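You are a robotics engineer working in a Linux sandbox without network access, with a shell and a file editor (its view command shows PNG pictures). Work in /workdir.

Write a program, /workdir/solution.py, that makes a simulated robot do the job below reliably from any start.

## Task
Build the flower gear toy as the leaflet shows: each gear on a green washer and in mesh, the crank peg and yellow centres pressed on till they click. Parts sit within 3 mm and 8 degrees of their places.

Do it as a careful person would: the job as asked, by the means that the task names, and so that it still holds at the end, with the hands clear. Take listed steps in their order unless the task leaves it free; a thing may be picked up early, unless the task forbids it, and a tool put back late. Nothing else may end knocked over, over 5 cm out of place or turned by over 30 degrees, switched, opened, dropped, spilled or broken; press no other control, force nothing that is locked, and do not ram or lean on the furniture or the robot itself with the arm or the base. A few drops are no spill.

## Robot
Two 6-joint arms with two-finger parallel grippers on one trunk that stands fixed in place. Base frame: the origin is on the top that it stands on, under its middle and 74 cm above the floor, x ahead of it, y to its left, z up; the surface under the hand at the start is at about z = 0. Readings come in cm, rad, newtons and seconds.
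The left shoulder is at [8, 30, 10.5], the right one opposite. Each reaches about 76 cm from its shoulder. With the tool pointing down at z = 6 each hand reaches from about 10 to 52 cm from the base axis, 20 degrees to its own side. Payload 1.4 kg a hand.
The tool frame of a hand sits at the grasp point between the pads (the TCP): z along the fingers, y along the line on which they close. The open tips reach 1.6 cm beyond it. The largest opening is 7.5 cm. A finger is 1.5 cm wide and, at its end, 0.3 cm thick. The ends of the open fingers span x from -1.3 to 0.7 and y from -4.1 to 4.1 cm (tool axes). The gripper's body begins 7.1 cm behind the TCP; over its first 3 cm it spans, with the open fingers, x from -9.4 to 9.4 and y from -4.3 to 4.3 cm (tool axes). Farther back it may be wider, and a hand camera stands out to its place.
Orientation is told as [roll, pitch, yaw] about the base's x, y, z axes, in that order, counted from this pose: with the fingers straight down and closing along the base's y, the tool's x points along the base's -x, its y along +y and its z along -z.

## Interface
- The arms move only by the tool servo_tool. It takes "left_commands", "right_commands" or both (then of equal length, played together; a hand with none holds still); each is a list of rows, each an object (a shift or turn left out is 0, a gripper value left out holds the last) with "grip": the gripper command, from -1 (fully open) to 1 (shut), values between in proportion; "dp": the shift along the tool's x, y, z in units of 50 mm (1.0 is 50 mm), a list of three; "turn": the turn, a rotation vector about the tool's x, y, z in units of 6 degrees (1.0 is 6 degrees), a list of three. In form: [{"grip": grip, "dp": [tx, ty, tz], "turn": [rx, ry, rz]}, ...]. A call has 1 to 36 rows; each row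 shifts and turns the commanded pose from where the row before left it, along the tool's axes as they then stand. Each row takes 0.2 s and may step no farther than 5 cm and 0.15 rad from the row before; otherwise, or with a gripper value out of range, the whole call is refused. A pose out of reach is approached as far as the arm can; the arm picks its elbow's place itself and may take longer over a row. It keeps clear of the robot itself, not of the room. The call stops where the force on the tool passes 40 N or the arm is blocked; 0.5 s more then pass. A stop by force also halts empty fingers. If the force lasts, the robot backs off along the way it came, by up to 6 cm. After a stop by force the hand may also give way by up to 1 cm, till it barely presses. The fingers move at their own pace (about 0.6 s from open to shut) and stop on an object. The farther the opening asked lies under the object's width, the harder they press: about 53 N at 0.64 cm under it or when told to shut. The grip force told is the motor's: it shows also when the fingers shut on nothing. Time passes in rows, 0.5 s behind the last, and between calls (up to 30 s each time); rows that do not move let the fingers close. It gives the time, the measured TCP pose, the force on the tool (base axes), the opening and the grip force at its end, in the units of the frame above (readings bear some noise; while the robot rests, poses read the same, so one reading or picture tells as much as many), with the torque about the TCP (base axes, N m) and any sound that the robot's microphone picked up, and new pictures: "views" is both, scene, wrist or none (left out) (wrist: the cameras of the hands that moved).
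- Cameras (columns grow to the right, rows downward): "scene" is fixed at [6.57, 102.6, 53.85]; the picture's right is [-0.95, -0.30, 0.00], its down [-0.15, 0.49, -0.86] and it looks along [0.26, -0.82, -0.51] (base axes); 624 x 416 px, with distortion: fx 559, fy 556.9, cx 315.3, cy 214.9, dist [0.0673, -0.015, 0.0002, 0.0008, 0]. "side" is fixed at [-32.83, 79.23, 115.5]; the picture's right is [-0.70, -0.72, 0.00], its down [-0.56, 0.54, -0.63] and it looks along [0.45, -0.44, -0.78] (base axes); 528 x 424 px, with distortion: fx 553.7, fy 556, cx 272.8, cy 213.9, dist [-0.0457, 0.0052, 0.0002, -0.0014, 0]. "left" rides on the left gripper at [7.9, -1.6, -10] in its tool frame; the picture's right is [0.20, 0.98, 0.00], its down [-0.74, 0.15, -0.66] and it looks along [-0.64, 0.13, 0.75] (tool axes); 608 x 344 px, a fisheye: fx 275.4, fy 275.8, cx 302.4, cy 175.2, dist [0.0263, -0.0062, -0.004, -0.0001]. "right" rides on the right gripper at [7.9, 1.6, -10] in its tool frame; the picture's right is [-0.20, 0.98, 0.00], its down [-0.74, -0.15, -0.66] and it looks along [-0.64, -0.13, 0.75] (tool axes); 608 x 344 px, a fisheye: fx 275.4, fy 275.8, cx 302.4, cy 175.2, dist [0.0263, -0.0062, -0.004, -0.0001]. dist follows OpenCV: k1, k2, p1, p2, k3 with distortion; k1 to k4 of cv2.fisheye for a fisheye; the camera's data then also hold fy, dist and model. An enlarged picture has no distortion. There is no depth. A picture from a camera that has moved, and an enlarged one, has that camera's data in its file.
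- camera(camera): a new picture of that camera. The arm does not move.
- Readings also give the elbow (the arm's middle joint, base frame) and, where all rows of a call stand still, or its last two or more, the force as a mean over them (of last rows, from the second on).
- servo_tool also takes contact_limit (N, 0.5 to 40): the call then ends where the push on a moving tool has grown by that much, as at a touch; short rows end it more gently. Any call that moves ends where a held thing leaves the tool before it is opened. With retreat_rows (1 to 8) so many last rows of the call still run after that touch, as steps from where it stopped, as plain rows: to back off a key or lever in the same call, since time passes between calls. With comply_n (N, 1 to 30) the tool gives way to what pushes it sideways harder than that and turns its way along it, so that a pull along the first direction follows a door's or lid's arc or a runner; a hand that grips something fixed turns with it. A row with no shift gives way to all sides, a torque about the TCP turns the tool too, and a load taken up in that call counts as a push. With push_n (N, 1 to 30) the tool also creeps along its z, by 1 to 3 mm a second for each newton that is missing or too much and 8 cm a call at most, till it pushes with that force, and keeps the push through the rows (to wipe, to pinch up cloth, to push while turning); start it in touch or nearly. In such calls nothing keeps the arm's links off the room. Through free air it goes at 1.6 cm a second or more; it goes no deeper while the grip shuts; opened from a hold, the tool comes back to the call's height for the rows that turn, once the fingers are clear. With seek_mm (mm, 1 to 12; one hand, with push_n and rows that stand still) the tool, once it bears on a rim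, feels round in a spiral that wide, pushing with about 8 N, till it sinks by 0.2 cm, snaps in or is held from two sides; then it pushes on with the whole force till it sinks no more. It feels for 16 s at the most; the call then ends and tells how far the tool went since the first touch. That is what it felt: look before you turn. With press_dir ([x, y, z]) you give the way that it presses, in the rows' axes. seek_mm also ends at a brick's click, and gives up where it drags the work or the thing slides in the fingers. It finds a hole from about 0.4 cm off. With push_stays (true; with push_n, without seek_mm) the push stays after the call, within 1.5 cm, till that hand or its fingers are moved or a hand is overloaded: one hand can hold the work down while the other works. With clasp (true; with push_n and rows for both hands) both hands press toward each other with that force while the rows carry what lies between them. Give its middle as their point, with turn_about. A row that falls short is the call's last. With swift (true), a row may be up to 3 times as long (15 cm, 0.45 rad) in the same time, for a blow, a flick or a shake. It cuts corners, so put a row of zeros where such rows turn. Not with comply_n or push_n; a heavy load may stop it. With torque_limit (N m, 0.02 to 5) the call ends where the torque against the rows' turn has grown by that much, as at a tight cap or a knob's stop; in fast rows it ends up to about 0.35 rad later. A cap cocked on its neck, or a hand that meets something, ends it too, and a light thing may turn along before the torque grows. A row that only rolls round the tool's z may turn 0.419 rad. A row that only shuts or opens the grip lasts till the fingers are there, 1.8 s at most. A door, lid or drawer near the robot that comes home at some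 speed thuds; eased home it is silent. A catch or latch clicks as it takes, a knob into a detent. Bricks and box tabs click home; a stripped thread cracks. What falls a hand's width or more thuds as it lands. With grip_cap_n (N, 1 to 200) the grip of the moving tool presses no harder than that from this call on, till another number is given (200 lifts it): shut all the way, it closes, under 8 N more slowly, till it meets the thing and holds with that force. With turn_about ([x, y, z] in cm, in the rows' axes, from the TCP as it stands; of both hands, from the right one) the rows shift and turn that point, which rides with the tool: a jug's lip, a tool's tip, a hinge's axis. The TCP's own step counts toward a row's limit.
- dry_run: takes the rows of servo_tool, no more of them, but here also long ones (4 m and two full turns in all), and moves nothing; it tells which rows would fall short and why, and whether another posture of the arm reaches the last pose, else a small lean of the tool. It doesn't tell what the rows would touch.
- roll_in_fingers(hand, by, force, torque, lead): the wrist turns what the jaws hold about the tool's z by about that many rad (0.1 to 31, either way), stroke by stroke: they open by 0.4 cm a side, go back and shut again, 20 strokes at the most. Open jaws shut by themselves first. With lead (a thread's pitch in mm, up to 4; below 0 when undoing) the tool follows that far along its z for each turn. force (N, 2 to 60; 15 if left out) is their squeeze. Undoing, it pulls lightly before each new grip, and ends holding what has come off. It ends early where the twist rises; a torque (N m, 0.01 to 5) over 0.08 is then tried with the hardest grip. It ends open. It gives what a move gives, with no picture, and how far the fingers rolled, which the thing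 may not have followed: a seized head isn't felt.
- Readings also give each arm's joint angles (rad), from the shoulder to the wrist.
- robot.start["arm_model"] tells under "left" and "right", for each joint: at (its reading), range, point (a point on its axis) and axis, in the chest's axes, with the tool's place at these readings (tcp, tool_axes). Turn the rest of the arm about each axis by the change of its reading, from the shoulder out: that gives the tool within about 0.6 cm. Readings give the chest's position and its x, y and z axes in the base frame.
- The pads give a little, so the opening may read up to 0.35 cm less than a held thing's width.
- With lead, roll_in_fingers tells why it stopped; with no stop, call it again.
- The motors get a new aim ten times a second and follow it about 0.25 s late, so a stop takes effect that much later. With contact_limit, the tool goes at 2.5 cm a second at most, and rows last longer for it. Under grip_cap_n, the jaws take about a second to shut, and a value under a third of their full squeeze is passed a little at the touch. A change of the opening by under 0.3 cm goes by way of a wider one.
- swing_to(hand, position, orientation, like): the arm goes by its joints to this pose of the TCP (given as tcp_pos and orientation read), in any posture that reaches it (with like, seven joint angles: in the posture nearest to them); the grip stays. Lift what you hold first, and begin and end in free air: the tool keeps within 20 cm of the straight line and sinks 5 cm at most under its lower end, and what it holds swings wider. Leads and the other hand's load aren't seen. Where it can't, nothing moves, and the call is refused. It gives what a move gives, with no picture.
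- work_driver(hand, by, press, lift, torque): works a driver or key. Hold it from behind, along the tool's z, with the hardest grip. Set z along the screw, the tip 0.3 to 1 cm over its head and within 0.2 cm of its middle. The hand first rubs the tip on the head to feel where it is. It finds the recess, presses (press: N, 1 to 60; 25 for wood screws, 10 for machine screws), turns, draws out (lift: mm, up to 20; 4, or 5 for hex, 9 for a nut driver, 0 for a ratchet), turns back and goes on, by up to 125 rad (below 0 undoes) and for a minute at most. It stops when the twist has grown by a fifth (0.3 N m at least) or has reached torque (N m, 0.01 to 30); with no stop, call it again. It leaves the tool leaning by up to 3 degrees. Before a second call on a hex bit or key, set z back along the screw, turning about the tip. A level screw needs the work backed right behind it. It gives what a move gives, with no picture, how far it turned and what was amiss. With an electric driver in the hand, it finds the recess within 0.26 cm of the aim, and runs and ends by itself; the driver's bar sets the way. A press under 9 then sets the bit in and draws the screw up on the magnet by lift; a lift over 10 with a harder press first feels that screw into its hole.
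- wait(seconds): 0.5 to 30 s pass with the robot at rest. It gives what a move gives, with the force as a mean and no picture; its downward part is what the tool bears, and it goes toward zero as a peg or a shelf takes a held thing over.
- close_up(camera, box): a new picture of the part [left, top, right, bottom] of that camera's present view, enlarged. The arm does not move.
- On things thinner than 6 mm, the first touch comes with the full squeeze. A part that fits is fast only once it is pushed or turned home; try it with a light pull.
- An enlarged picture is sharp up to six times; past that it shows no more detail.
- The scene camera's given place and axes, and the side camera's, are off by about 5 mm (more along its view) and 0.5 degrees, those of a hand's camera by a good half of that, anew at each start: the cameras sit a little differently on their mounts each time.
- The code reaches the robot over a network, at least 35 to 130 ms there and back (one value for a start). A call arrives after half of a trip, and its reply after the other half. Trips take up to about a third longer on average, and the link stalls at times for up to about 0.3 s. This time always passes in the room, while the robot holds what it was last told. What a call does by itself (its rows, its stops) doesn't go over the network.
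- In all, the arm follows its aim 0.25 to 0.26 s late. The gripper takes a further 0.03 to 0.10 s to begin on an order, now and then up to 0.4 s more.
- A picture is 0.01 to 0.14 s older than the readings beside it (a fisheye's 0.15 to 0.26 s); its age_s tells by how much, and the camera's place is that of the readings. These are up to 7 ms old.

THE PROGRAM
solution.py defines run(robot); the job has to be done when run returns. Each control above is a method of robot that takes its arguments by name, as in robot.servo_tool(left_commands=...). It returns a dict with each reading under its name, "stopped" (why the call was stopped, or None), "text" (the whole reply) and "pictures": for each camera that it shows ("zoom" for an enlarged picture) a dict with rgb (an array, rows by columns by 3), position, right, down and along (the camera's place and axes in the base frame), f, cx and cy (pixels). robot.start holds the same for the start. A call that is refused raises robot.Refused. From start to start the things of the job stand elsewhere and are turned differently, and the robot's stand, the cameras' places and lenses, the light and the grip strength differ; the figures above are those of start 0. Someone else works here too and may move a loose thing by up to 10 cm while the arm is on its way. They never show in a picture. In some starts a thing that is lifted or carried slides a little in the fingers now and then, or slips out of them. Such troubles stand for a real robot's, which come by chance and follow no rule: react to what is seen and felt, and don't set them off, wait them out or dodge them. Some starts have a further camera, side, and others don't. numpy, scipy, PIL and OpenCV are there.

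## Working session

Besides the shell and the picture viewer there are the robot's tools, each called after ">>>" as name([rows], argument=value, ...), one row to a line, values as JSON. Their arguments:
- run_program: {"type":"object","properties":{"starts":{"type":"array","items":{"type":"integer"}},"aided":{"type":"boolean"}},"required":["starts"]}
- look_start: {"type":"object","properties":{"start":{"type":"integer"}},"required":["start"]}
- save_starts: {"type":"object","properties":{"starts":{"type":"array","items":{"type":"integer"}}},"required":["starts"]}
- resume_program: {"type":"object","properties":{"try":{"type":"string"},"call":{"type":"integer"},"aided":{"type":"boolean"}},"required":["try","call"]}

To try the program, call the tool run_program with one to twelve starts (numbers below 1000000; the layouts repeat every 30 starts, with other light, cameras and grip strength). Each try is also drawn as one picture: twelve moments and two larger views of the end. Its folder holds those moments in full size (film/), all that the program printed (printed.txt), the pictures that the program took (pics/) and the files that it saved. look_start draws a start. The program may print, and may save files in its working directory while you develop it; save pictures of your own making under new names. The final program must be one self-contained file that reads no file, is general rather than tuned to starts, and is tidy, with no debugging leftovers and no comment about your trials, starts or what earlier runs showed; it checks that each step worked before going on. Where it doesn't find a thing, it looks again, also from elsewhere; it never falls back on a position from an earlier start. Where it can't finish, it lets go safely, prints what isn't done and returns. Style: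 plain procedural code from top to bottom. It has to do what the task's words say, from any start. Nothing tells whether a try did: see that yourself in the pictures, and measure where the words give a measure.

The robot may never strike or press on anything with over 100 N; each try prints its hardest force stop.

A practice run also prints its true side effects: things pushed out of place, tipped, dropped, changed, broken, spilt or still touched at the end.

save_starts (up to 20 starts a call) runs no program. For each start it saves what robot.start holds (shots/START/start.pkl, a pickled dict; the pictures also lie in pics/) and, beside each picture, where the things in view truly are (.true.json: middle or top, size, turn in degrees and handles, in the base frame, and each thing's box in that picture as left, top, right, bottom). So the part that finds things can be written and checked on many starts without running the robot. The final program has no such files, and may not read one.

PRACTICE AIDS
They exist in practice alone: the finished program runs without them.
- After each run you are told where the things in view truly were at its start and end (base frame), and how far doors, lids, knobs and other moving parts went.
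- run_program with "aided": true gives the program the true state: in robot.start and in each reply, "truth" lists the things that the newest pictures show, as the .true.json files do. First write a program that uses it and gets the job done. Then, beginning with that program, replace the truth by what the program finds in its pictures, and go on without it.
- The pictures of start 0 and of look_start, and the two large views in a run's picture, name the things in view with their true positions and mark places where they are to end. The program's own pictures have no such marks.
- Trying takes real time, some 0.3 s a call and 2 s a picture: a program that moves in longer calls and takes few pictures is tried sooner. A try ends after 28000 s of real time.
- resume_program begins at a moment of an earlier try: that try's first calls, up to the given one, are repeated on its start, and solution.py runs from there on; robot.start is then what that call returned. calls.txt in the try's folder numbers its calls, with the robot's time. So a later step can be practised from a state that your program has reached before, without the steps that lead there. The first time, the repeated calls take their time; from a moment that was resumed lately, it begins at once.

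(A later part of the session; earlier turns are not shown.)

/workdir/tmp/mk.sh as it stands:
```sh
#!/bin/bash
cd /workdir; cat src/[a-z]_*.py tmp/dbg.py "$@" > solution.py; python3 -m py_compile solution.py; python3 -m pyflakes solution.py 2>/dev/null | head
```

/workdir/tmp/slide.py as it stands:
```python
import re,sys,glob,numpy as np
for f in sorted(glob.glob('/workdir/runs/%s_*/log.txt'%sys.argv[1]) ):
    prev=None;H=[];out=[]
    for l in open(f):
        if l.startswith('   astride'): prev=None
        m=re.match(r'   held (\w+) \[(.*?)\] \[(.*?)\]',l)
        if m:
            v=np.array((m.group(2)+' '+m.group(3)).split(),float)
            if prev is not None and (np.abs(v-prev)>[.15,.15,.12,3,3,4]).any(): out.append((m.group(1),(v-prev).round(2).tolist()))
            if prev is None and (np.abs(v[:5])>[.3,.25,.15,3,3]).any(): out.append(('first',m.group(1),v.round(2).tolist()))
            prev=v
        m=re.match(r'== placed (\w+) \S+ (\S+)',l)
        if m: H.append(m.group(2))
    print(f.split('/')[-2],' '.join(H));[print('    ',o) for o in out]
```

```bash
cd /workdir && cat src/h_job.py
```

```text
# ---------------------------------------------------------------- handling a part

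def tip_height(job, arm, state=None):
    corners = moved(pose_of(job, 'hand', arm, state), [[x, 0, TIP_CORNER[2]] for x in (TIP_CORNER[0], 0.8)])
    return corners[:, 2].min()


def bear_on(job, arm, hand, height):
    """Sink by hand(z) until height(state) stops following, and learn from it that this height is zero."""
    for depth in (0.5, 1.0, 1.5):
        if not sink(job, arm, hand(-depth)):
            return False
        if height(job.state) > 0.27 - depth:
            slope = slopes(lambda state: np.array([height(state)]), job.state)[0]
            trace('touch', round(height(job.state), 2), depth, round(np.sqrt(slope @ job.doubt @ slope), 2))
            if abs(height(job.state)) > 0.35 + 3 * np.sqrt(slope @ job.doubt @ slope):
                return False
            correct(job, lambda state: np.array([height(state) - GIVE]), np.eye(1) * 0.1 ** 2)
            return True
    return False


def pick(job, arm, part, yaw, lean):
    """Come down round a loose part until the fingertips touch, grip it and lift it."""
    kind = part.kind
    rim = DISC * (kind in GEARS)
    floor = part.pose[2, 3] + rim
    job.part = flat(*part.pose[:3, 3], yaw_of(part.pose))
    forget(job, PART, 0, [0.6, 0.6, 0.005, 0.003, 0.003, 0.1])

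    def hand(height):
        return hand_at([*pose_of(job, 'loose')[:2, 3], floor + height], yaw + job.state[PART][5], lean)

    def astray():
        return apart(hand(0)[:2, 3], pose_of(job, 'hand', arm)[:2, 3])

    def gap(state):
        return tip_height(job, arm, state) - floor

    if not go(job, arm, hand(HEIGHT[kind] - rim + 1), hand(0), opening=OPENING[kind], look=True):
        return False
    if not see_part(job, arm, arm.picture, kind, 'loose', 2, 0.11):
        return False
    if astray() > 0.3:
        settle(job, arm, hand(HEIGHT[kind] - rim + 0.7), look=True)
        if not see_part(job, arm, arm.picture, kind, 'loose', 0.6, 0.06):
            return False
    for _ in range(3):
        down = settle(job, arm, hand(0.5)) and bear_on(job, arm, hand, gap)
        trace('astride', (inverse(hand(0)) @ pose_of(job, 'hand', arm))[:3, 3])
        if not down or astray() < 0.22:
            break
    if down and GRIP_LEVEL[kind] > rim:
        down = settle(job, arm, hand(GRIP_LEVEL[kind]))
    before = pose_of(job, 'hand', arm)
    if not (down and take_hold(job, arm, kind)):
        trace('! pick failed', down, arm.opening)
        let_go(job, arm, OPENING[kind], HEIGHT[kind] + 1)
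        return False
    upright = inverse(hand_at([0, 0, GRIP_LEVEL[kind]], 0, lean))
    lying = inverse(upright) @ inverse(pose_of(job, 'hand', arm)) @ pose_of(job, 'loose')
    arm.lean, job.grip = lean, upright @ flat(lying[0, 3], 0, lying[2, 3] * (kind == PEG), yaw_of(lying))
    crept = abs((pose_of(job, 'hand', arm) - before)[2, 3])
    forget(job, HELD, 0, [0.12, 0.12, 0.1 + crept if kind == PEG else 0.02, 0.01, 0.01, 0.04])
    strike(job, part)
    rise(job, arm, 2.4, grip_cap_n=200, look=True)
    if holding(arm):
        see_held(job, arm)
    return holding(arm)


def take_hold(job, arm, kind):
    """Shut the fingers gently. Returns whether they stopped at the part's width."""
    arm.held = kind
    steer(job, arm, [], opening=0, rest=3, grip_cap_n=25)
    return holding(arm)


def let_go(job, arm, opening, height, **options):
    """Ease any push, open the fingers and lift the hand."""
    sink(job, arm, pose_of(job, 'hand', arm))
    steer(job, arm, [], opening=opening, rest=2, grip_cap_n=200)
    arm.held = None
    rise(job, arm, height, **options)


def turn_in_hand(job, arm):
    return yaw_of(hand_at([0, 0, 0], 0, arm.lean) @ grip_of(job))


def put_down(job, arm, spots):
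    """Stand the held part on the first of some spots of the table that the hand can get to."""
    kind = arm.held
    for spot in spots:
        cost, yaw = best_yaw(job, arm, kind, spot, arm.lean, HEIGHT[kind] - GRIP_LEVEL[kind] + 1.4)
        seat = flat(*spot, yaw + turn_in_hand(job, arm))

        def hand(height):
            return lifted(seat, height) @ inverse(grip_of(job))

        if not holding(arm):
            break
        if cost < 8 and go(job, arm, hand(2), hand(0), look=True):
            see_held(job, arm)
            if settle(job, arm, hand(0.6)) and holding(arm):
                bear_on(job, arm, hand, lambda state: pose_of(job, 'held', arm, state)[2, 3])
                pose = pose_of(job, 'held', arm)
                job.loose.append(SimpleNamespace(kind=kind, pose=flat(*pose[:2, 3], 0, yaw_of(pose)), range=60, picture=None))
                let_go(job, arm, OPENING[kind], HEIGHT[kind] - GRIP_LEVEL[kind] + 1.4)
                return True
    return False


def stud_place(red):
    return red.pose @ flat(STUD_OFFSET, 0, DISC)


def built(job, kind):
    return next(place for place in job.built if place.kind == kind)


def above_seat(job, arm, place, state=None):
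    """Where the held part's foot is, counted from its seat along the base's axes."""
    return (pose_of(job, 'held', arm, state) - pose_of(job, 'board', arm, state) @ place.pose)[:3, 3]


def hand_over(job, place, height, shift=(0, 0), turn=0.0):
    return flat(*shift, height) @ seat_of(job, place) @ flat(0, 0, 0, turn) @ inverse(grip_of(job))


def hover_height(place):
    return max(AXLE_TOP - place.pose[2, 3], PIN[place.kind]) + 0.8


def line_up(job, arm, place, shift):
    """Bring the held part to rest just over its pin, by sight and then by the readings."""
    height = PIN[place.kind] + 0.4
    for _ in range(4):
        if not settle(job, arm, hand_over(job, place, height, shift), look=True, rest=0) or not holding(arm):
            return False
        board_seen = see_board(job, arm)
        see_held(job, arm)
        if place.kind == PEG:
            see_mounted(job, arm, built(job, 'red'), 0.02)
            place.pose = stud_place(built(job, 'red')) @ flat(0, 0, 0, place.turn - yaw_of(stud_place(built(job, 'red'))))
        trace('over', board_seen, above_seat(job, arm, place) - [*shift, height])
        if apart(above_seat(job, arm, place), shift) > 1.5 or not board_seen:
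            return False
        if apart(above_seat(job, arm, place), shift) < 0.3:
            break
    bias = np.zeros(2)
    for attempt in range(4):
        off = above_seat(job, arm, place)[:2] - shift
        if np.hypot(*off) < 0.06:
            break
        bias -= 0.6 * off * (attempt > 0)
        if not settle(job, arm, hand_over(job, place, height - 0.1, shift + bias)):
            return False
        trace('aligned', above_seat(job, arm, place) - [*shift, height - 0.1])
    place.shift = shift + bias
    return True


def wiggle(job, arm, place, attempt):
    """Press lightly while the part turns to and fro and goes round its pin, in a circle or a star, wider each time."""
    height = above_seat(job, arm, place)[2] - 0.6 - 0.08 * attempt
    radius, twirl = 0.15 + 0.05 * attempt, (0.08 + 0.07 * attempt) * (place.kind in GEARS)
    path = []
    for angle in np.linspace(0, 2 * np.pi, 9):
        shift = spin(2, angle * (1 + 2 * (attempt % 2)))[:2, 0] * radius
        path.append(angles_for(job, arm, hand_over(job, place, height, shift, twirl * np.sin(angle))))
    follow(job, arm, path, pace=0.15)


def clicked(job):
    return job.sounds[-1:] in (['snap'], ['click'])


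def press_home(job, arm, place):
    """Push a part that is on its pin down to its seat; a centre or the peg until it clicks."""
    if place.kind in (CENTRE, PEG):
        for depth in (1.0, 1.7, 2.5):
            if clicked(job):
                break
            sink(job, arm, hand_over(job, place, -depth, place.shift))
            trace('press', depth, above_seat(job, arm, place))
        return clicked(job)
    for attempt in range(5):
        height = above_seat(job, arm, place)[2]
        goal = height - 1.1 if height > PIN[place.kind] - 0.9 else -0.35
        sink(job, arm, hand_over(job, place, goal, place.shift), pace=0.5)
        trace('down', goal, above_seat(job, arm, place))
        if above_seat(job, arm, place)[2] < 0.35 or not holding(arm):
            break
        if attempt < 4 and above_seat(job, arm, place)[2] > goal + 0.5:
            wiggle(job, arm, place, attempt)
            trace('wiggled', attempt, above_seat(job, arm, place))
    return above_seat(job, arm, place)[2] < 0.35


def approach(job, arm, place):
    """Carry the held part to just over its pin, turned as suits the hand and, for a gear, its neighbours' teeth."""
    kind, hover = place.kind, hover_height(place)
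    if kind == PEG:
        place.pose = find_stud(job, arm)
    for _ in range(4):
        seat, turn = seat_of(job, place), turn_in_hand(job, arm)
        yaws = yaw_of(seat) - turn + np.arange(FOLDS[kind]) * 2 * np.pi / FOLDS[kind] if place.in_mesh else None
        cost, yaw = best_yaw(job, arm, kind, seat[:3, 3], arm.lean, hover + 0.2, yaws)
        if cost > 12 or not holding(arm):
            return False
        place.pose = place.pose @ flat(0, 0, 0, yaw + turn - yaw_of(seat))
        place.turn = yaw_of(place.pose)
        trace('mount', kind, round(cost, 1), round(np.degrees(wrapped(yaw - heading_of(arm, seat[:3, 3])))))
        if go(job, arm, hand_over(job, place, hover), hand_over(job, place, 0)):
            return True
    return False


def mount(job, arm, place):
    """Carry the held part to its place and put it on. Returns whether it went home."""
    kind, pin = place.kind, PIN[place.kind]
    for attempt, shift in enumerate(SEARCH):
        if (attempt == 0 or kind == PEG and attempt % 3 == 0) and not approach(job, arm, place):
            return False
        if not line_up(job, arm, place, spin(2, yaw_of(pose_of(job, 'hand', arm)))[:2, :2] @ shift):
            return False
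        job.sounds = []
        sink(job, arm, hand_over(job, place, max(pin - 1.1, -0.35), place.shift))
        trace('sunk', above_seat(job, arm, place), 'pin', pin)
        if above_seat(job, arm, place)[2] < pin - 0.3 and press_home(job, arm, place):
            return holding(arm)
        if not holding(arm):
            return False
        if abs(above_seat(job, arm, place)[2] - pin) < 0.5:
            job.doubt[HELD, HELD][2, 2] += 0.1 ** 2
            correct(job, lambda state: above_seat(job, arm, place, state)[2:] - pin + 0.05, np.eye(1) * 0.08 ** 2)
        else:
            rise(job, arm, pin + 0.5 - above_seat(job, arm, place)[2])
    return False


# ---------------------------------------------------------------- the job

def park(job, arm):
    arm.parked = arm.parked or go(job, arm, stance(arm, *PARKED))


def look_round(job, arm, point, yaw=None, lean=0.0, opening=WIDEST):
    """Look at a point and take in all that the picture shows."""
    park(job, other_arm(job, arm))
    arm.parked = False
    opening = opening if arm.knows_tips else WIDEST
    if not look_at(job, arm, point, heading_of(arm, point) if yaw is None else yaw, lean, opening):
        return False
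    if not arm.knows_tips and arm.held is None:
        see_fingertips(job, arm)
    see_board(job, arm)
    scan(job, arm)
    if job.dropped:
        scan(job, arm, BOARD_TOP)
    return True


def survey(job):
    """Look over the table with both hands: find the board, the leaflet and the parts."""
    views = [SimpleNamespace(**vars(arm)) for arm in job.arms]
    for stances in (SURVEY, [(heading + 0.45, reach, 17, turn + 0.6, 0.3) for heading, reach, _, turn, _ in SURVEY]):
        for arm in job.arms:
            if arm.opening > WIDEST - 0.15:
                see_fingertips(job, arm)
            get_in_step(job, arm)
            for place, opening in zip(stances, (WIDEST, 3, 0.3)):
                follow(job, arm, [backward(arm, stance(arm, *place))], pace=4, opening=opening, look=True, rest=1)
                views.append(SimpleNamespace(**vars(arm)))
                if opening == WIDEST and not arm.knows_tips:
                    see_fingertips(job, arm)
            arm.parked = follow(job, arm, [backward(arm, stance(arm, *PARKED))], pace=4)
        if find_board(job, views):
            break
    else:
        return False
    map_table(job, views)
    for arm in job.arms:
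        ends = moved(pose_of(job, 'board'), [[x, 0, BOARD_TOP] for x in (-7, 7)])
        if look_round(job, arm, min(ends, key=lambda end: apart(end, arm.base))):
            views.append(SimpleNamespace(**vars(arm)))
    map_table(job, views)
    job.loose = []
    for view in views:
        scan(job, view)
    return True


def failures(job, part):
    """How often a part has been tried in vain; one that lies far off, among other toys, begins with three."""
    spot = part.pose[:2, 3]
    return sum(apart(spot, failed) < 3 for failed in job.failed) + 3 * (apart(spot, job.state[BOARD]) > 51)


def still_needed(job, kind):
    return (len(AXLES) if kind in (WASHER, CENTRE) else 1) - sum(place.kind == kind for place in job.built)


def candidates(job, kind, patience):
    """The loose parts of a kind that are worth a try, as many as are still needed, the nearest to the board first."""
    parts = [part for part in job.loose if part.kind == kind and failures(job, part) < patience]
    return sorted(parts, key=lambda part: apart(part.pose[:2, 3], job.state[BOARD]))[:still_needed(job, kind)]


def search(job, kind, patience):
    """Look over the table from further places, where least has been seen first, until a part of a kind shows."""
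    points = grid(np.arange(-10, 65, 14.0), np.arange(-70, 71, 14.0), 0).reshape(-1, 3)
    points = points[(np.hypot(*(points[:, :2] - job.state[BOARD][:2]).T) < 58) & (from_leaflet(job, points) > 3)]
    unknown = on_map(job.evidence == 0, points[:, None] + grid(*[np.arange(-8, 9)] * 2, 0).reshape(-1, 3)).mean(1)
    bare = on_map(job.wood, points[:, None] + ring(9, 9, 0)).mean(1)
    order = np.argsort(-np.minimum(unknown, 0.1) - 0.1 * bare)
    near = job.missed.pop(kind) + ring(7, 7, 0, count=4) if kind in job.missed else []
    for point in [*near, *points[order][bare[order] > 0.25][:16]]:
        if candidates(job, kind, patience):
            break
        trace('search', kind, point)
        look_round(job, handiest(job, point), point, lean=0.2)
    return bool(candidates(job, kind, patience))


def fetch(job, place):
    """Find a part for a place and pick it up, planning anew whenever a step fails. Returns the plan, or None."""
    kind, patience = place.kind, 3
    for _ in range(50):
        if not candidates(job, kind, patience) and not search(job, kind, patience):
            patience += 6
            if patience > 15:
                break
            continue
        part = max(candidates(job, kind, patience), key=lambda part: (in_sight(job.arms, part), part.pose[1, 3]))
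        plan = plan_for(job, part, place)
        arm, spot = plan.arm, part.pose[:3, 3]
        trace('plan', kind, part.pose[:2, 3], arm.name, round(plan.cost, 1), 'lean', round(np.degrees(plan.lean)), 'yaw', round(np.degrees(wrapped(plan.yaw - heading_of(arm, part.pose[:3, 3])))), plan.spot)
        if not in_sight([arm], part):
            arm.aimed = part
            if look_round(job, arm, spot, plan.yaw, plan.lean, OPENING[kind]):
                if in_sight([arm], part):
                    if kind == 'red':
                        see_stud(job, arm, part)
                    continue
                miss(job, part)
        elif plan.cost == np.inf:
            miss(job, part)
        elif pick(job, arm, part, plan.yaw, plan.lean):
            return plan
        elif arm.held is not None:
            look_for_lost(job, arm)
            continue
        job.failed.append(spot)
        arm.refused.append(angles_for(job, arm, hand_at(spot + [0, 0, GRIP_LEVEL[kind]], plan.yaw, plan.lean)))
        lose_trust(job, arm)
    return None


def in_sight(arms, part):
    return any(arm.aimed is part and part.picture is arm.picture for arm in arms)


def look_for_lost(job, arm):
    """Open a hand whose part has slipped out, and look below it."""
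    trace('!! lost', arm.held, job.reply['time_s'], job.reply['stopped'], arm.opening)
    below = job.missed[arm.held] = pose_of(job, 'held', arm)[:3, 3] * [1, 1, 0]
    job.dropped = True
    let_go(job, arm, OPENING[arm.held], 1.5)
    look_round(job, arm, below)


def height_on(job, arm, place):
    """How far the part that was just let go stands above its seat; None if it does not show there."""
    point = seat_of(job, place)[:3, 3]
    see_board(job, arm)
    heights = [see_mounted(job, arm, place, 0.5)]
    for turn in (0, 0.8, -0.8):
        if heights[-1] is None or heights[-1] > SEATED:
            if look_round(job, arm, point, heading_of(arm, point) + turn):
                heights.append(see_mounted(job, arm, place, 0.5))
    return min((height for height in heights if height is not None), default=None)


def leave_seated(job, arm, place):
    """Let go of a part on its pin, and press it again while it shows too high. Returns as height_on does."""
    kind = place.kind
    for attempt in range(4):
        let_go(job, arm, WIDTH[kind] + 1, max(HEIGHT[kind] - GRIP_LEVEL[kind], PIN[kind]) + 0.9, look=True)
        height = height_on(job, arm, place)
        trace('placed', job, place, height)
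        if clicked(job):
            return 0.0
        if height is None or height < SEATED or attempt == 3:
            return height
        there = go(job, arm, hand_over(job, place, height + hover_height(place)), opening=WIDTH[kind] + 1)
        if there and settle(job, arm, hand_over(job, place, height)) and take_hold(job, arm, kind):
            steer(job, arm, [], opening=0, rest=2, grip_cap_n=200)
            press_home(job, arm, place)


def set_aside(job, arm, spots=()):
    """Free a hand: stand its part on the table, or look for it if it has slipped out."""
    if holding(arm):
        rise(job, arm, 1.5)
        put_down(job, arm, [*spots, *free_spots(job, arm.held)])
    if arm.held is not None:
        look_for_lost(job, arm)


def bring(job, place):
    """Fetch a part and put it on its place, beginning anew whenever that fails."""
    for _ in range(8):
        plan = fetch(job, place)
        if plan is None:
            break
        if plan.spot is not None:
            set_aside(job, plan.arm, [plan.spot])
        elif not mount(job, plan.arm, place):
            set_aside(job, plan.arm)
        else:
            job.built.append(place)
            height = leave_seated(job, plan.arm, place)
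            if height is not None and height < SEATED:
                return True
            job.built.pop()
            if height is not None:
                break
            job.missed[place.kind], job.dropped = seat_of(job, place)[:3, 3] * [1, 1, 0], True
    return False


def meshing(index, phase, other):
    """The turn of the gear on one axle that meshes with the gear on a neighbouring axle at a given turn."""
    towards = np.arctan2(*(AXLES[other] - AXLES[index])[::-1])
    return towards + np.pi - (np.pi - TEETH[GEARS[index]] * (towards - phase)) / TEETH[GEARS[other]]


def gear_place(job, index):
    """The place of a gear, turned to mesh with the nearest gears on either side, through those still missing."""
    phases = []
    for step in (1, -1):
        for first in (index + step, index + 2 * step):
            if 0 <= first < len(GEARS) and any(place.kind == GEARS[first] for place in job.built):
                phase = yaw_of(built(job, GEARS[first]).pose)
                for k in range(first, index, -step):
                    phase = meshing(k, phase, k - step)
                phases.append(phase)
                break
    pitch = 2 * np.pi / TEETH[GEARS[index]]
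    phase = phases[0] + wrapped(phases[-1] - phases[0], pitch) / 2 if phases else 0
    trace('phases', GEARS[index], np.degrees(wrapped(np.array(phases) - phase, pitch)))
    return SimpleNamespace(kind=GEARS[index], pose=flat(*AXLES[index], BOARD_TOP + HEIGHT[WASHER], phase), in_mesh=bool(phases))


def find_stud(job, arm):
    """Look at the red gear on its axle until its stud shows, and return the stud's place."""
    red = built(job, 'red')
    point = seat_of(job, red)[:3, 3] + [0, 0, DISC]
    for side in (0, 0.7, -0.7, 1.4, -1.4):
        if look_round(job, arm, point, heading_of(arm, point) + side) and see_mounted(job, arm, red, 0.05) is not None:
            turn = stud_turn(job, arm, arm.zoom, 'mounted')
            if turn is not None:
                red.pose = red.pose @ flat(0, 0, 0, turn)
                break
    return stud_place(red)


def places(job):
    """The places in the leaflet's order; each is worked out once those before it are filled."""
    from_left = sorted(AXLES, key=lambda axle: -moved(pose_of(job, 'board'), [*axle, 0])[1])
    for axle in from_left:
        yield SimpleNamespace(kind=WASHER, pose=flat(*axle, BOARD_TOP), in_mesh=False)
    for index in (4, 2, 0, 3, 1):
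        yield gear_place(job, index)
    yield SimpleNamespace(kind=PEG, pose=stud_place(built(job, 'red')), in_mesh=False)
    for axle in from_left:
        yield SimpleNamespace(kind=CENTRE, pose=flat(*axle, AXLE_SHOULDER), in_mesh=False)


def build(job):
    """Fill the places in their order, as far as that succeeds."""
    if not survey(job):
        print('The board was not found.')
        return
    for place in places(job):
        if not bring(job, place):
            print(f'The {NAMES[place.kind]} could not be found or not be put on.')
            return


def run(robot):
    job = begin(robot)
    try:
        build(job)
    except (robot.Refused, np.linalg.LinAlgError) as error:
        print('Stopped early:', error)
    for arm in job.arms:
        with suppress(robot.Refused, np.linalg.LinAlgError):
            set_aside(job, arm)
    for arm in job.arms:
        with suppress(robot.Refused, np.linalg.LinAlgError):
            park(job, arm)
    missing = [f'{still_needed(job, kind)} x {name}' for kind, name in NAMES.items() if still_needed(job, kind)]
    print('Not done, still to be put on: ' + ', '.join(missing) if missing else 'Done: the toy is built.')
```

```bash
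cd /workdir && tmp/mk.sh && cp -r src old/src_029 && cat tmp/sum.sh tmp/ed.py
```

```text
#!/bin/bash
for f in /workdir/runs/$1_*/log.txt; do echo "$(basename $(dirname $f)) $(for t in 'go failed' 'pick failed' '!! lost' '!! stopped' 'leant' 'search ' 'wiggled' 'dry run' ' plan ' 'sunk' 'astride' 'press '; do echo -n "$t:$(grep -c -- "$t" $f) "; done) $(grep -h '^Done\|^Not done\|cut off' $f)"; done
import re
def sub(f,a,b,n=1):
    p='/workdir/src/'+f if '/' not in f else f
    s=open(p).read();assert s.count(a)>=1,(f,a);open(p,'w').write(s.replace(a,b) if n==0 else s.replace(a,b,n))
def fn(f,name,new):
    p='/workdir/src/'+f;s=open(p).read()
    m=re.search(r'^def %s\(.*?(?=^\S|\Z)'%name,s,re.S|re.M);assert m,(f,name)
    open(p,'w').write(s[:m.start()]+(new.strip('\n')+'\n\n\n' if new.strip() else '')+s[m.end():])
```

>>> run_program(starts=[51,56,61,62,66,68], aided=false)

```text
start 51: the program ran to its end; ended at 710 s after 397 calls; force stops 0; side effects: none; picture: runs/030_start51/film.png
truly, at the start (base frame, cm): gear board middle [32.5, 1.5, 2.9], turned -86.0 degrees; leaf washer middle [13.8, -0.6, 0.5], turned 96.0 degrees; petal gear middle [29.9, 43.5, 1.0], turned -165.0 degrees; leaf washer middle [32.8, -18.7, 0.5], turned 82.0 degrees; petal gear middle [14.4, 17.0, 1.0], turned 159.0 degrees; leaf washer middle [15.7, -27.9, 0.5], turned 62.0 degrees; petal gear middle [40.0, 25.7, 1.0], turned 20.0 degrees; leaf washer middle [21.6, 4.6, 0.5], turned -103.0 degrees; petal gear middle [23.4, 25.7, 1.0], turned 89.0 degrees; leaf washer middle [18.4, -8.6, 0.5], turned 81.0 degrees; petal gear middle [50.4, 35.9, 1.0], turned -176.0 degrees; flower centre middle [43.1, 10.2, 0.6], turned 119.0 degrees; flower centre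 middle [19.0, -3.5, 0.6], turned -49.0 degrees; flower centre middle [43.4, 3.2, 0.6], turned 10.0 degrees; flower centre middle [45.7, -7.7, 0.6], turned 123.0 degrees; flower centre middle [21.8, -16.0, 0.6], turned -29.0 degrees
truly, at the end (base frame, cm): gear board middle [32.2, 1.7, 2.9], turned -85.0 degrees; leaf washer middle [34.1, 5.6, 2.8], turned 122.0 degrees; petal gear middle [31.1, 9.6, 4.1], turned 112.0 degrees; leaf washer middle [34.5, -1.6, 2.8], turned 140.0 degrees; petal gear middle [34.1, 5.5, 4.2], turned 171.0 degrees; leaf washer middle [32.5, -6.3, 2.8], turned 63.0 degrees; petal gear middle [31.6, 1.7, 4.2], turned -82.0 degrees; leaf washer middle [31.0, 9.5, 2.7], turned -127.0 degrees; petal gear middle [34.6, -1.8, 4.2], turned 53.0 degrees; leaf washer middle [31.6, 1.8, 2.8], turned 85.0 degrees; petal gear middle [32.5, -6.4, 4.2], turned 122.0 degrees; flower centre middle [31.1, 9.6, 5.8], turned 98.0 degrees; flower centre middle [31.6, 1.7, 5.8], turned -61.0 degrees; flower centre middle [34.1, 5.5, 5.8], turned 4.0 degrees; flower centre middle [34.6, -1.8, 5.8], turned 177.0 degrees; flower centre middle [32.5, -6.4, 5.8], turned -26.0 degrees
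Done: the toy is built.

start 56: the program ran to its end; ended at 883 s after 473 calls; force stops 0; side effects: none; picture: runs/030_start56/film.png
truly, at the start (base frame, cm): gear board middle [30.1, -15.5, 2.9], turned -92.0 degrees; leaf washer middle [41.8, -15.4, 0.5], turned -112.0 degrees; petal gear middle [17.6, -6.7, 1.0], turned 173.0 degrees; leaf washer middle [12.5, -16.5, 0.5], turned -113.0 degrees; petal gear middle [37.8, 10.1, 1.0], turned 131.0 degrees; leaf washer middle [34.3, -46.3, 0.5], turned 92.0 degrees; petal gear middle [31.3, 23.2, 1.0], turned 129.0 degrees; leaf washer middle [13.2, -38.2, 0.5], turned -117.0 degrees; petal gear middle [55.1, 15.2, 1.0], turned -118.0 degrees; leaf washer middle [42.8, -38.0, 0.5], turned 92.0 degrees; petal gear middle [13.0, 8.5, 1.0], turned -32.0 degrees; flower centre middle [42.0, -30.6, 0.6], turned -24.0 degrees; flower centre middle [24.2, -47.7, 0.6], turned 3.0 degrees; flower centre middle [16.6, -22.9, 0.6], turned -166.0 degrees; flower centre middle [48.9, -37.7, 0.6], turned 162.0 degrees; flower centre middle [20.0, -13.7, 0.6], turned -100.0 degrees
truly, at the end (base frame, cm): gear board middle [30.1, -15.5, 2.9], turned -92.0 degrees; leaf washer middle [32.4, -11.9, 2.8], turned -91.0 degrees; petal gear middle [30.0, -7.4, 4.1], turned -152.0 degrees; leaf washer middle [29.9, -7.6, 2.7], turned -84.0 degrees; petal gear middle [32.4, -11.8, 4.2], turned 99.0 degrees; leaf washer middle [29.3, -23.3, 2.8], turned 142.0 degrees; petal gear middle [29.5, -15.3, 4.2], turned 64.0 degrees; leaf washer middle [29.5, -15.4, 2.8], turned -85.0 degrees; petal gear middle [32.0, -19.1, 4.2], turned 175.0 degrees; leaf washer middle [32.1, -19.0, 2.8], turned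 82.0 degrees; petal gear middle [29.4, -23.4, 4.2], turned -96.0 degrees; flower centre middle [29.5, -15.3, 5.8], turned 9.0 degrees; flower centre middle [29.4, -23.4, 5.8], turned 62.0 degrees; flower centre middle [32.5, -11.8, 5.8], turned -125.0 degrees; flower centre middle [32.1, -19.1, 5.8], turned -142.0 degrees; flower centre middle [29.9, -7.4, 5.8], turned -166.0 degrees
!! stopped 351.3 c200 stopped in row 8 (right hand): the held thing left the tool; the commanded pose is now the measured one pink
!! lost pink 351.3 stopped in row 8 (right hand): the held thing left the tool; the commanded pose is now the measured one 0.0
Done: the toy is built.

start 61: the program ran to its end; ended at 756 s after 421 calls; force stops 0; side effects: none; picture: runs/030_start61/film.png
truly, at the start (base frame, cm): gear board middle [30.2, 18.3, 2.9], turned -91.0 degrees; leaf washer middle [21.3, -0.4, 0.5], turned 80.0 degrees; petal gear middle [45.7, 53.2, 1.0], turned -21.0 degrees; leaf washer middle [33.2, -17.4, 0.5], turned 94.0 degrees; petal gear middle [31.2, 41.6, 1.0], turned 170.0 degrees; leaf washer middle [47.6, -17.2, 0.5], turned -169.0 degrees; petal gear middle [14.8, 44.1, 1.0], turned -100.0 degrees; leaf washer middle [22.4, -8.9, 0.5], turned -20.0 degrees; petal gear middle [15.5, 35.1, 1.0], turned -160.0 degrees; leaf washer middle [30.8, -26.5, 0.5], turned -167.0 degrees; petal gear middle [30.1, 60.9, 1.0], turned 117.0 degrees; flower centre middle [15.4, 25.4, 0.6], turned 101.0 degrees; flower centre middle [33.8, -0.2, 0.6], turned 42.0 degrees; flower centre middle [29.3, 2.0, 0.6], turned 176.0 degrees; flower centre middle [41.0, 12.2, 0.6], turned -112.0 degrees; flower centre middle [36.1, -7.2, 0.6], turned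 9.0 degrees
truly, at the end (base frame, cm): gear board middle [30.2, 18.3, 2.9], turned -91.0 degrees; leaf washer middle [29.8, 26.4, 2.7], turned 153.0 degrees; petal gear middle [29.8, 26.3, 4.1], turned -30.0 degrees; leaf washer middle [32.1, 14.7, 2.8], turned 168.0 degrees; petal gear middle [32.5, 22.0, 4.2], turned 146.0 degrees; leaf washer middle [29.6, 18.3, 2.8], turned -76.0 degrees; petal gear middle [29.6, 18.4, 4.2], turned 138.0 degrees; leaf washer middle [32.6, 22.1, 2.8], turned 40.0 degrees; petal gear middle [32.2, 14.7, 4.2], turned 131.0 degrees; leaf washer middle [29.6, 10.2, 2.8], turned -100.0 degrees; petal gear middle [29.6, 10.3, 4.2], turned 26.0 degrees; flower centre middle [29.9, 26.3, 5.8], turned 59.0 degrees; flower centre middle [32.2, 14.6, 5.8], turned 59.0 degrees; flower centre middle [29.6, 18.4, 5.8], turned -159.0 degrees; flower centre middle [32.5, 21.9, 5.8], turned -122.0 degrees; flower centre middle [29.6, 10.3, 5.8], turned 100.0 degrees
Done: the toy is built.

start 62: the program ran to its end; ended at 735 s after 413 calls; force stops 0; side effects: none; picture: runs/030_start62/film.png
truly, at the start (base frame, cm): gear board middle [30.9, 11.8, 2.9], turned -90.0 degrees; leaf washer middle [47.6, 18.7, 0.5], turned 15.0 degrees; petal gear middle [38.3, 49.6, 1.0], turned -107.0 degrees; leaf washer middle [32.4, -27.0, 0.5], turned 107.0 degrees; petal gear middle [11.8, 13.5, 1.0], turned 111.0 degrees; leaf washer middle [49.1, -12.7, 0.5], turned -18.0 degrees; petal gear middle [35.7, 32.3, 1.0], turned -46.0 degrees; leaf washer middle [31.2, -6.3, 0.5], turned 125.0 degrees; petal gear middle [15.0, 46.3, 1.0], turned 119.0 degrees; leaf washer middle [48.8, 5.9, 0.5], turned -19.0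 degrees; petal gear middle [18.8, 32.7, 1.0], turned -25.0 degrees; flower centre middle [39.7, -9.7, 0.6], turned -39.0 degrees; flower centre middle [57.1, -4.4, 0.6], turned 104.0 degrees; flower centre middle [40.5, 22.9, 0.6], turned 150.0 degrees; flower centre middle [35.8, -14.0, 0.6], turned -150.0 degrees; flower centre middle [25.4, -22.9, 0.6], turned -60.0 degrees
truly, at the end (base frame, cm): gear board middle [30.9, 11.8, 2.9], turned -90.0 degrees; leaf washer middle [30.5, 19.8, 2.7], turned -5.0 degrees; petal gear middle [30.4, 19.8, 4.1], turned -159.0 degrees; petal gear middle [33.1, 15.5, 4.2], turned 164.0 degrees; leaf washer middle [33.0, 8.2, 2.8], turned 20.0 degrees; petal gear middle [30.3, 11.9, 4.2], turned -92.0 degrees; leaf washer middle [30.2, 12.0, 2.8], turned 121.0 degrees; petal gear middle [33.0, 8.2, 4.2], turned 17.0 degrees; leaf washer middle [33.1, 15.7, 2.8], turned 62.0 degrees; petal gear middle [30.5, 3.8, 4.2], turned -136.0 degrees; flower centre middle [30.3, 11.9, 5.8], turned -139.0 degrees; flower centre middle [33.1, 15.5, 5.8], turned 130.0 degrees; flower centre middle [30.4, 19.8, 5.8], turned 176.0 degrees; flower centre middle [33.0, 8.2, 5.8], turned -124.0 degrees; flower centre middle [30.5, 3.8, 5.8], turned -69.0 degrees; crank peg middle [28.5, 19.1, 5.7], turned 50.0 degrees
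Done: the toy is built.

start 66: the program ran to its end; ended at 730 s after 420 calls; force stops 0; side effects: none; picture: runs/030_start66/film.png
truly, at the start (base frame, cm): gear board middle [32.0, 16.0, 2.9], turned -90.0 degrees; leaf washer middle [32.6, -5.8, 0.5], turned -39.0 degrees; petal gear middle [32.7, 45.4, 1.0], turned -78.0 degrees; leaf washer middle [36.7, -14.0, 0.5], turned 26.0 degrees; petal gear middle [23.5, 37.2, 1.0], turned -115.0 degrees; leaf washer middle [18.5, -9.9, 0.5], turned -14.0 degrees; petal gear middle [45.8, 26.7, 1.0], turned -81.0 degrees; leaf washer middle [45.5, 3.4, 0.5], turned 127.0 degrees; petal gear middle [14.0, 18.8, 1.0], turned -73.0 degrees; leaf washer middle [18.0, -18.3, 0.5], turned 14.0 degrees; petal gear middle [44.6, 46.8, 1.0], turned -160.0 degrees; flower centre middle [27.2, -17.9, 0.6], turned -50.0 degrees; flower centre middle [20.7, 12.5, 0.6], turned 145.0 degrees; flower centre middle [42.8, -19.0, 0.6], turned -10.0 degrees; flower centre middle [16.4, 12.9, 0.6], turned -81.0 degrees; flower centre middle [43.3, 15.7, 0.6], turned 87.0 degrees
truly, at the end (base frame, cm): gear board middle [32.0, 16.1, 2.9], turned -90.0 degrees; leaf washer middle [34.3, 19.8, 2.8], turned -2.0 degrees; petal gear middle [31.6, 24.1, 4.2], turned -157.0 degrees; leaf washer middle [34.2, 12.5, 2.8], turned 57.0 degrees; petal gear middle [34.2, 19.8, 4.2], turned -154.0 degrees; leaf washer middle [31.5, 16.3, 2.8], turned 65.0 degrees; petal gear middle [31.4, 16.2, 4.2], turned -89.0 degrees; leaf washer middle [31.5, 24.1, 2.8], turned -175.0 degrees; petal gear middle [34.1, 12.5, 4.2], turned -78.0 degrees; leaf washer middle [31.6, 8.2, 2.8], turned 74.0 degrees; petal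 gear middle [31.5, 8.0, 4.2], turned 136.0 degrees; flower centre middle [34.1, 12.4, 5.8], turned -4.0 degrees; flower centre middle [31.4, 16.2, 5.8], turned 170.0 degrees; flower centre middle [31.6, 8.1, 5.8], turned 33.0 degrees; flower centre middle [34.2, 19.8, 5.8], turned -62.0 degrees; flower centre middle [31.5, 24.1, 5.8], turned 128.0 degrees
Done: the toy is built.

start 68: the program ran to its end; ended at 768 s after 438 calls; force stops 0; side effects: none; picture: runs/030_start68/film.png
truly, at the start (base frame, cm): gear board middle [28.9, 3.8, 2.9], turned -87.0 degrees; leaf washer middle [52.4, -12.7, 0.5], turned 63.0 degrees; petal gear middle [44.5, 31.7, 1.0], turned 107.0 degrees; leaf washer middle [43.3, 14.8, 0.5], turned -19.0 degrees; petal gear middle [33.8, 42.6, 1.0], turned 68.0 degrees; leaf washer middle [28.3, -23.4, 0.5], turned 11.0 degrees; petal gear middle [25.7, 29.4, 1.0], turned 37.0 degrees; leaf washer middle [17.4, -9.1, 0.5], turned 77.0 degrees; petal gear middle [42.4, 21.5, 1.0], turned 159.0 degrees; leaf washer middle [46.8, -24.5, 0.5], turned 98.0 degrees; petal gear middle [4.9, 11.7, 1.0], turned 52.0 degrees; flower centre middle [40.1, -3.1, 0.6], turned 119.0 degrees; flower centre middle [33.7, -23.7, 0.6], turned -128.0 degrees; flower centre middle [27.4, -13.0, 0.6], turned 135.0 degrees; flower centre middle [15.8, -28.9, 0.6], turned -170.0 degrees; flower centre middle [47.6, -2.9, 0.6], turned -23.0 degrees
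truly, at the end (base frame, cm): gear board middle [28.9, 3.8, 2.9], turned -88.0 degrees; leaf washer middle [28.3, 3.9, 2.8], turned 146.0 degrees; petal gear middle [28.1, 11.7, 4.1], turned 126.0 degrees; leaf washer middle [28.2, 11.7, 2.7], turned -22.0 degrees; petal gear middle [31.0, 7.5, 4.2], turned 9.0 degrees; leaf washer middle [31.2, 0.4, 2.8], turned 72.0 degrees; petal gear middle [28.3, 3.9, 4.2], turned -2.0 degrees; leaf washer middle [31.0, 7.7, 2.8], turned 120.0 degrees; petal gear middle [31.2, 0.2, 4.2], turned 134.0 degrees; leaf washer middle [28.8, -4.1, 2.8], turned 138.0 degrees; petal gear middle [28.8, -4.2, 4.2], turned -61.0 degrees; flower centre middle [31.0, 7.6, 5.8], turned 117.0 degrees; flower centre middle [31.2, 0.3, 5.8], turned -91.0 degrees; flower centre middle [28.3, 3.8, 5.8], turned -178.0 degrees; flower centre middle [28.8, -4.2, 5.8], turned -135.0 degrees; flower centre middle [28.1, 11.8, 5.8], turned -33.0 degrees
Done: the toy is built.
```

```bash
cd /workdir && tmp/sum.sh 030; grep -n -B32 -A45 '!! lost' runs/030_start56/log.txt | cut -c1-220
```

```text
030_start51 go failed:0 pick failed:0 !! lost:0 !! stopped:0 leant:0 search :0 wiggled:2 dry run:0  plan :35 sunk:17 astride:17 press :1  Done: the toy is built.
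030_start56 go failed:5 pick failed:0 !! lost:1 !! stopped:1 leant:0 search :0 wiggled:6 dry run:15  plan :47 sunk:17 astride:21 press :1  Done: the toy is built.
030_start61 go failed:0 pick failed:0 !! lost:0 !! stopped:0 leant:0 search :0 wiggled:1 dry run:0  plan :37 sunk:17 astride:17 press :1  Done: the toy is built.
030_start62 go failed:0 pick failed:0 !! lost:0 !! stopped:0 leant:0 search :0 wiggled:0 dry run:0  plan :37 sunk:19 astride:19 press :1  Done: the toy is built.
030_start66 go failed:0 pick failed:0 !! lost:0 !! stopped:0 leant:0 search :0 wiggled:0 dry run:0  plan :34 sunk:19 astride:18 press :2  Done: the toy is built.
030_start68 go failed:0 pick failed:0 !! lost:0 !! stopped:0 leant:0 search :1 wiggled:2 dry run:0  plan :34 sunk:19 astride:19 press :1  Done: the toy is built.
395-      . 323s c183 l lag [  6   9  10 -11   7   5] w 1.95 F [-0.  1.  1.]  
396-      . 324s c184 l lag [  7  14  31 -38   7   4] w 1.95 F [ 1. -2.  7.]  
397-   touch 0.17 0.5 0.1
398-      . 326s c185 l lag [  5  12   8 -11   7   6] w 1.95 F [-1.  1.  3.]  
399-      . 327s c186 l lag [  5  13   7 -10   7   6] w 3.07 F [ 0. -1.  1.]  
400-      . 328s c187 l lag [  0 -18  -8   9   1  -1] w 3.07 F [ 0.  1. -2.]  
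401-   plan pink [27.03  5.88] right 0.8 lean 0 yaw -63 None
402-   route 0 99 [ 1.4  21.59] 1.4 [13.51  5.98] 5.98
403-      . 333s c189 l lag [-1  5 -3  0 -1  6] w 3.07 F [0. 1. 1.]  
404-   route 0 99 [7.92 5.4 ] 3.73 [ 6.23 13.28] 6.23
405-      . 337s c191 r lag [-3  4  8 -2 -3 -3] w 2.97 F [-1. -2. -1.]  
406-   board 0.41 0.41 [0.   0.25 0.  ]
407-  #55 sight board len 89.3 share 0.77 noise 0.20 d [ 0.1  -0.18 -0.38] [ 0.11  0.13 -0.06]
408-   plan pink [27.28  5.95] right 0.0 lean 0 yaw 0 None
409-   route None 99 [5.74 1.  ] 1.0 [13.26  8.44] 8.44
410-      . 342s c193 r lag [  3  12   0 -12  -3  11] w 2.97 F [-1. -2.  0.]  
411-   located pink loose 0.79 [-0.06  0.06  0.06]
412-  #56 sight pink len 22.9 share 0.81 noise 0.28 d [-0.34  0.29 -0.88] [-0.23  0.36  2.01]
413-      . 344s c194 r lag [ 5 17  2 -3  8  6] w 2.97 F [-1. -0.  1.]  
414-      . 345s c195 r lag [  4  23  12 -18   8   5] w 2.97 F [2. 2. 6.]  
415-   touch 0.09 0.5 0.07
416-   astride [-0.06  0.09  0.09]
417-      . 347s c196 r lag [  4  24  12 -18   5   4] w 1.98 F [1. 1. 6.]  
418-      . 349s c197 r lag [ -1 -11 -17  16   0  -1] w 1.94 F [-0. -1. -2.]  
419-   located pink held 0.63 [0. 0. 0.]
420-  #57 sight pink len 17.7 share 0.63 noise 0.34 d [ 0.1  -0.29 -0.71] [-0.35  0.52  0.11]
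421-   held pink [ 0.01 -0.02 -0.01] [  0.02   0.41 -37.01]
422-   mount pink 0.0 -3
423-   route 0 99 [5.39 0.8 ] 0.8 [8.28 9.88] 8.28
424-      . 351s c200 r lag [-251 -239  409 -164    0  -39] w 0.00 F [-2. -2. -1.] stopped in row 8 (right hand): the held thing left the tool; the commanded pose is now the measured one {'stopped in row 8 (right hand)':
425-!! stopped 351.3 c200 stopped in row 8 (right hand): the held thing left the tool; the commanded pose is now the measured one pink
426-! go failed right [ 29.26 -15.5    9.01]
427:!! lost pink 351.3 stopped in row 8 (right hand): the held thing left the tool; the commanded pose is now the measured one 0.0
428-      . 353s c201 r lag [  0 -12   6  -2   7   1] w 0.00 F [-0. -0.  0.]  
429-      . 354s c202 r lag [  1 -12   6  -2   7   0] w 3.01 F [1. 0. 0.]  
430-      . 355s c203 r lag [-1  8 -8 13  1  0] w 3.01 F [-2. -1. -0.]  
431-   route None 99 [4.91 1.5 ] 1.5 [10.45 11.91] 10.45
432-      . 357s c206 r lag [-4 -9  3 -6  0  6] w 7.50 F [1. 2. 1.]  
433-   board 0.3 0.29 [0.25 0.   0.  ]
434-  #58 sight board len 46.8 share 0.40 noise 0.20 d [0.38 0.55 0.2 ] [ 0.09  0.03 -0.13]
435-   plan pink [26.04  4.19] right 0.0 lean 0 yaw 0 None
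436-   route None 99 [1.77 4.94] 1.45 [11.86  9.9 ] 9.9
437-      . 361s c208 r lag [ 1 16 -9  7 -1 -1] w 3.05 F [-2. -4. -1.]  
438-   board 0.14 0.14 [-0.   -0.25  0.  ]
439-  #59 sight board len 26.2 share 0.23 noise 0.20 d [-0.14  0.16 -0.14] [-0.03  0.08  0.1 ]
440-   plan pink [26.03  4.11] right 0.0 lean 0 yaw 0 None
441-   route None 99 [5.05 1.  ] 1.0 [9.81 9.91] 9.77
442-      . 364s c210 r lag [-7  5 -1 -2  1  4] w 3.05 F [1. 2. 1.]  
443-   located pink loose 0.74 [0.12 0.06 0.  ]
444-  #60 sight pink len 21.1 share 0.75 noise 0.27 d [ 1.67  0.78 -1.08] [ 0.    0.25 -0.44]
445-      . 366s c211 r lag [ 4 24  1 -4 10  9] w 3.05 F [0. 0. 0.]  
446-      . 368s c212 r lag [  3  22  17 -22  11  10] w 3.04 F [1. 1. 6.]  
447-   touch 0.08 0.5 0.06
448-   astride [-0.02  0.08  0.08]
449-      . 369s c213 r lag [  3  22  18 -23   5   8] w 1.89 F [1. 1. 4.]  
450-      . 371s c214 r lag [ -1 -21  -7   9   1   0] w 1.86 F [ 1.  2. -1.]  
451-   located pink held 0.62 [-0.   -0.06  0.  ]
452-  #61 sight pink len 17.8 share 0.65 noise 0.33 d [ 0.12 -0.27 -0.68] [-0.36  0.23  0.91]
453-   held pink [-0.06 -0.02 -0.01] [ -0.04   0.28 -49.79]
454-   mount pink 0.0 9
455-   route 0 99 [3.73 0.8 ] 0.8 [9.77 9.43] 9.35
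456-      . 375s c217 r lag [ 1  7 -1 -2  3  2] w 1.86 F [-1. -0.  1.]  
457-      . 377s c218 r lag [ 5 17  1 -2  7  6] w 1.86 F [ 0. -0.  1.]  
458-   board 0.58 0.58 [0. 0. 0.]
459-  #62 sight board len 81.9 share 0.71 noise 0.20 d [-1.16  0.3  -0.13] [0.11 0.05 0.01]
460-   located pink held 0.65 [0. 0. 0.]
461-  #63 sight pink len 17.6 share 0.63 noise 0.39 d [ 0.25  0.26 -0.54] [ 0.02 -0.09  0.  ]
462-   held pink [-0.05 -0.02 -0.02] [ -0.07   0.21 -49.78]
463-   over True [-0.05 -0.08 -0.04]
464-      . 380s c220 r lag [10 15  3 -5  3  1] w 1.86 F [ 0. -0.  0.]  
465-   aligned [-0.01 -0.07 -0.06]
466-      . 381s c221 r lag [ 8 10  8 -8  6  6] w 1.86 F [ 0. -1.  1.]  
467-   aligned [ 0.04  0.06 -0.03]
468-      . 383s c222 r lag [ 6 12  6 -5  5  3] w 1.86 F [1. 1. 2.]  
469-   aligned [ 0.01  0.08 -0.02]
470-      . 384s c223 r lag [ 7 12  0 -3  8  3] w 1.86 F [-0.  0. -0.]  
471-   aligned [-0.06 -0.11 -0.14]
472-      . 386s c224 r lag [  6  17  21 -30   9   4] w 1.86 F [ 1. -0.  8.]  
```

```bash
cd /workdir && grep -h 'stud \|placed teal' runs/030_*/log.txt | cut -c1-200; python3 tmp/slide.py 030 | head -40; cat runs/030_start56/printed.txt | tail -20
```

```text
  #60 stud [1.69 1.29 1.18 1.07 0.96 0.94 8.18 0.89 1.01 0.89 0.99 0.83] yaw - true None
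  #87 stud [6.47 0.84 0.8  0.88 1.06 0.88 1.97 4.57 0.94 2.01 0.89 1.15] yaw - true None
== placed teal 532s 0.09 turn 14.0 true None
  #68 stud [0.97 1.62 1.1  0.91 1.58 5.47 0.97 0.97 0.73 0.81 1.03 1.25] yaw - true None
  #98 stud [4.8  0.81 1.06 1.04 0.81 3.07 2.24 1.6  0.96 0.92 0.8  0.94] yaw - true None
== placed teal 736s 0.15 turn -4.8 true None
  #61 stud [2.27 1.33 0.92 1.12 0.64 1.13 0.59 0.84 1.02 0.91 0.98 8.16] yaw - true None
  #86 stud [4.57 1.28 2.15 0.88 0.86 0.7  1.   0.55 0.89 1.   1.04 1.27] yaw - true None
== placed teal 574s -0.3 turn 1.5 true None
  #59 stud [1.   1.51 1.18 0.69 1.   0.83 0.56 0.86 6.32 1.13 1.43 0.97] yaw - true None
  #84 stud [4.04 0.99 1.01 1.09 1.39 1.46 2.81 0.65 0.84 0.78 0.5  0.59] yaw - true None
== placed teal 468s 0.11 turn -3.6 true None
  #57 stud [1.12 1.28 1.   1.   0.87 0.77 0.66 0.55 0.89 5.8  1.46 1.06] yaw - true None
  #85 stud [4.85 0.96 1.39 1.04 2.08 1.26 1.92 0.75 0.94 0.96 0.56 0.65] yaw - true None
== placed teal 471s 0.16 turn 0.9 true None
  #58 stud [1.65 1.02 1.22 6.36 0.98 0.83 0.6  0.68 0.87 1.26 0.76 1.18] yaw - true None
  #84 stud [4.33 0.77 0.8  0.91 0.85 1.01 1.54 1.1  2.95 1.17 0.97 0.99] yaw - true None
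== placed teal 555s 0.11 turn 3.2 true None
030_start51 -0.04 -0.04 -0.13 -0.56 -0.14 -0.02 -0.08 -0.02 0.04 -0.11 0.09 -0.02 -0.03 0.01 -0.02 -0.02
     ('first', 'teal', [-0.24, 0.02, 0.23, -0.04, -0.08, 36.31])
030_start56 -0.13 -0.12 -0.04 -0.05 -0.06 -0.06 -0.03 -0.05 -0.03 0.0 0.15 0.01 -0.03 -0.01 0.0 0.01
     ('first', 'orange', [-0.69, 0.0, 0.0, -0.0, 0.0, 13.74])
     ('orange', [0.78, -0.06, 0.08, 0.59, 0.76, 11.46])
030_start61 -0.04 -0.02 -0.09 -0.05 -0.18 -0.05 -0.04 -0.05 0.06 -0.01 -0.3 0.0 -0.0 -0.02 -0.01 -0.02
     ('first', 'teal', [-0.04, 0.04, 0.22, 0.03, 0.0, 30.89])
030_start62 -0.1 -0.13 -0.19 -0.08 -0.14 -0.03 -0.05 0.01 -0.04 0.04 0.11 0.02 -0.01 -0.03 -0.02 -0.07
     ('first', 'teal', [0.14, 0.04, 0.41, -0.06, -0.05, 64.11])
     ('first', 'yellow', [-0.33, 0.09, -0.03, -0.0, -0.02, -56.71])
030_start66 -0.03 -0.09 -0.07 -0.08 -0.1 -0.03 -0.0 -0.01 -0.05 -0.05 0.16 0.0 -0.03 -0.03 -0.01 -0.03
     ('first', 'green', [-0.35, 0.11, -0.02, 0.32, 0.13, 126.32])
     ('first', 'green', [-0.45, -0.1, -0.03, 0.08, 0.08, 90.02])
030_start68 -0.11 -0.09 -0.11 -0.09 -0.05 -0.02 -0.07 -0.01 -0.01 -0.05 0.11 -0.01 -0.04 0.01 -0.02 0.02
     ('first', 'green', [-0.32, -0.09, -0.03, -0.22, 0.14, 89.1])
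     ('first', 'teal', [0.2, -0.01, 0.25, 0.02, -0.02, -3.79])
     ('first', 'yellow', [-0.35, -0.0, -0.01, -0.06, -0.16, 38.21])
!! stopped 351.3 c200 stopped in row 8 (right hand): the held thing left the tool; the commanded pose is now the measured one pink
!! lost pink 351.3 stopped in row 8 (right hand): the held thing left the tool; the commanded pose is now the measured one 0.0
Done: the toy is built.
```

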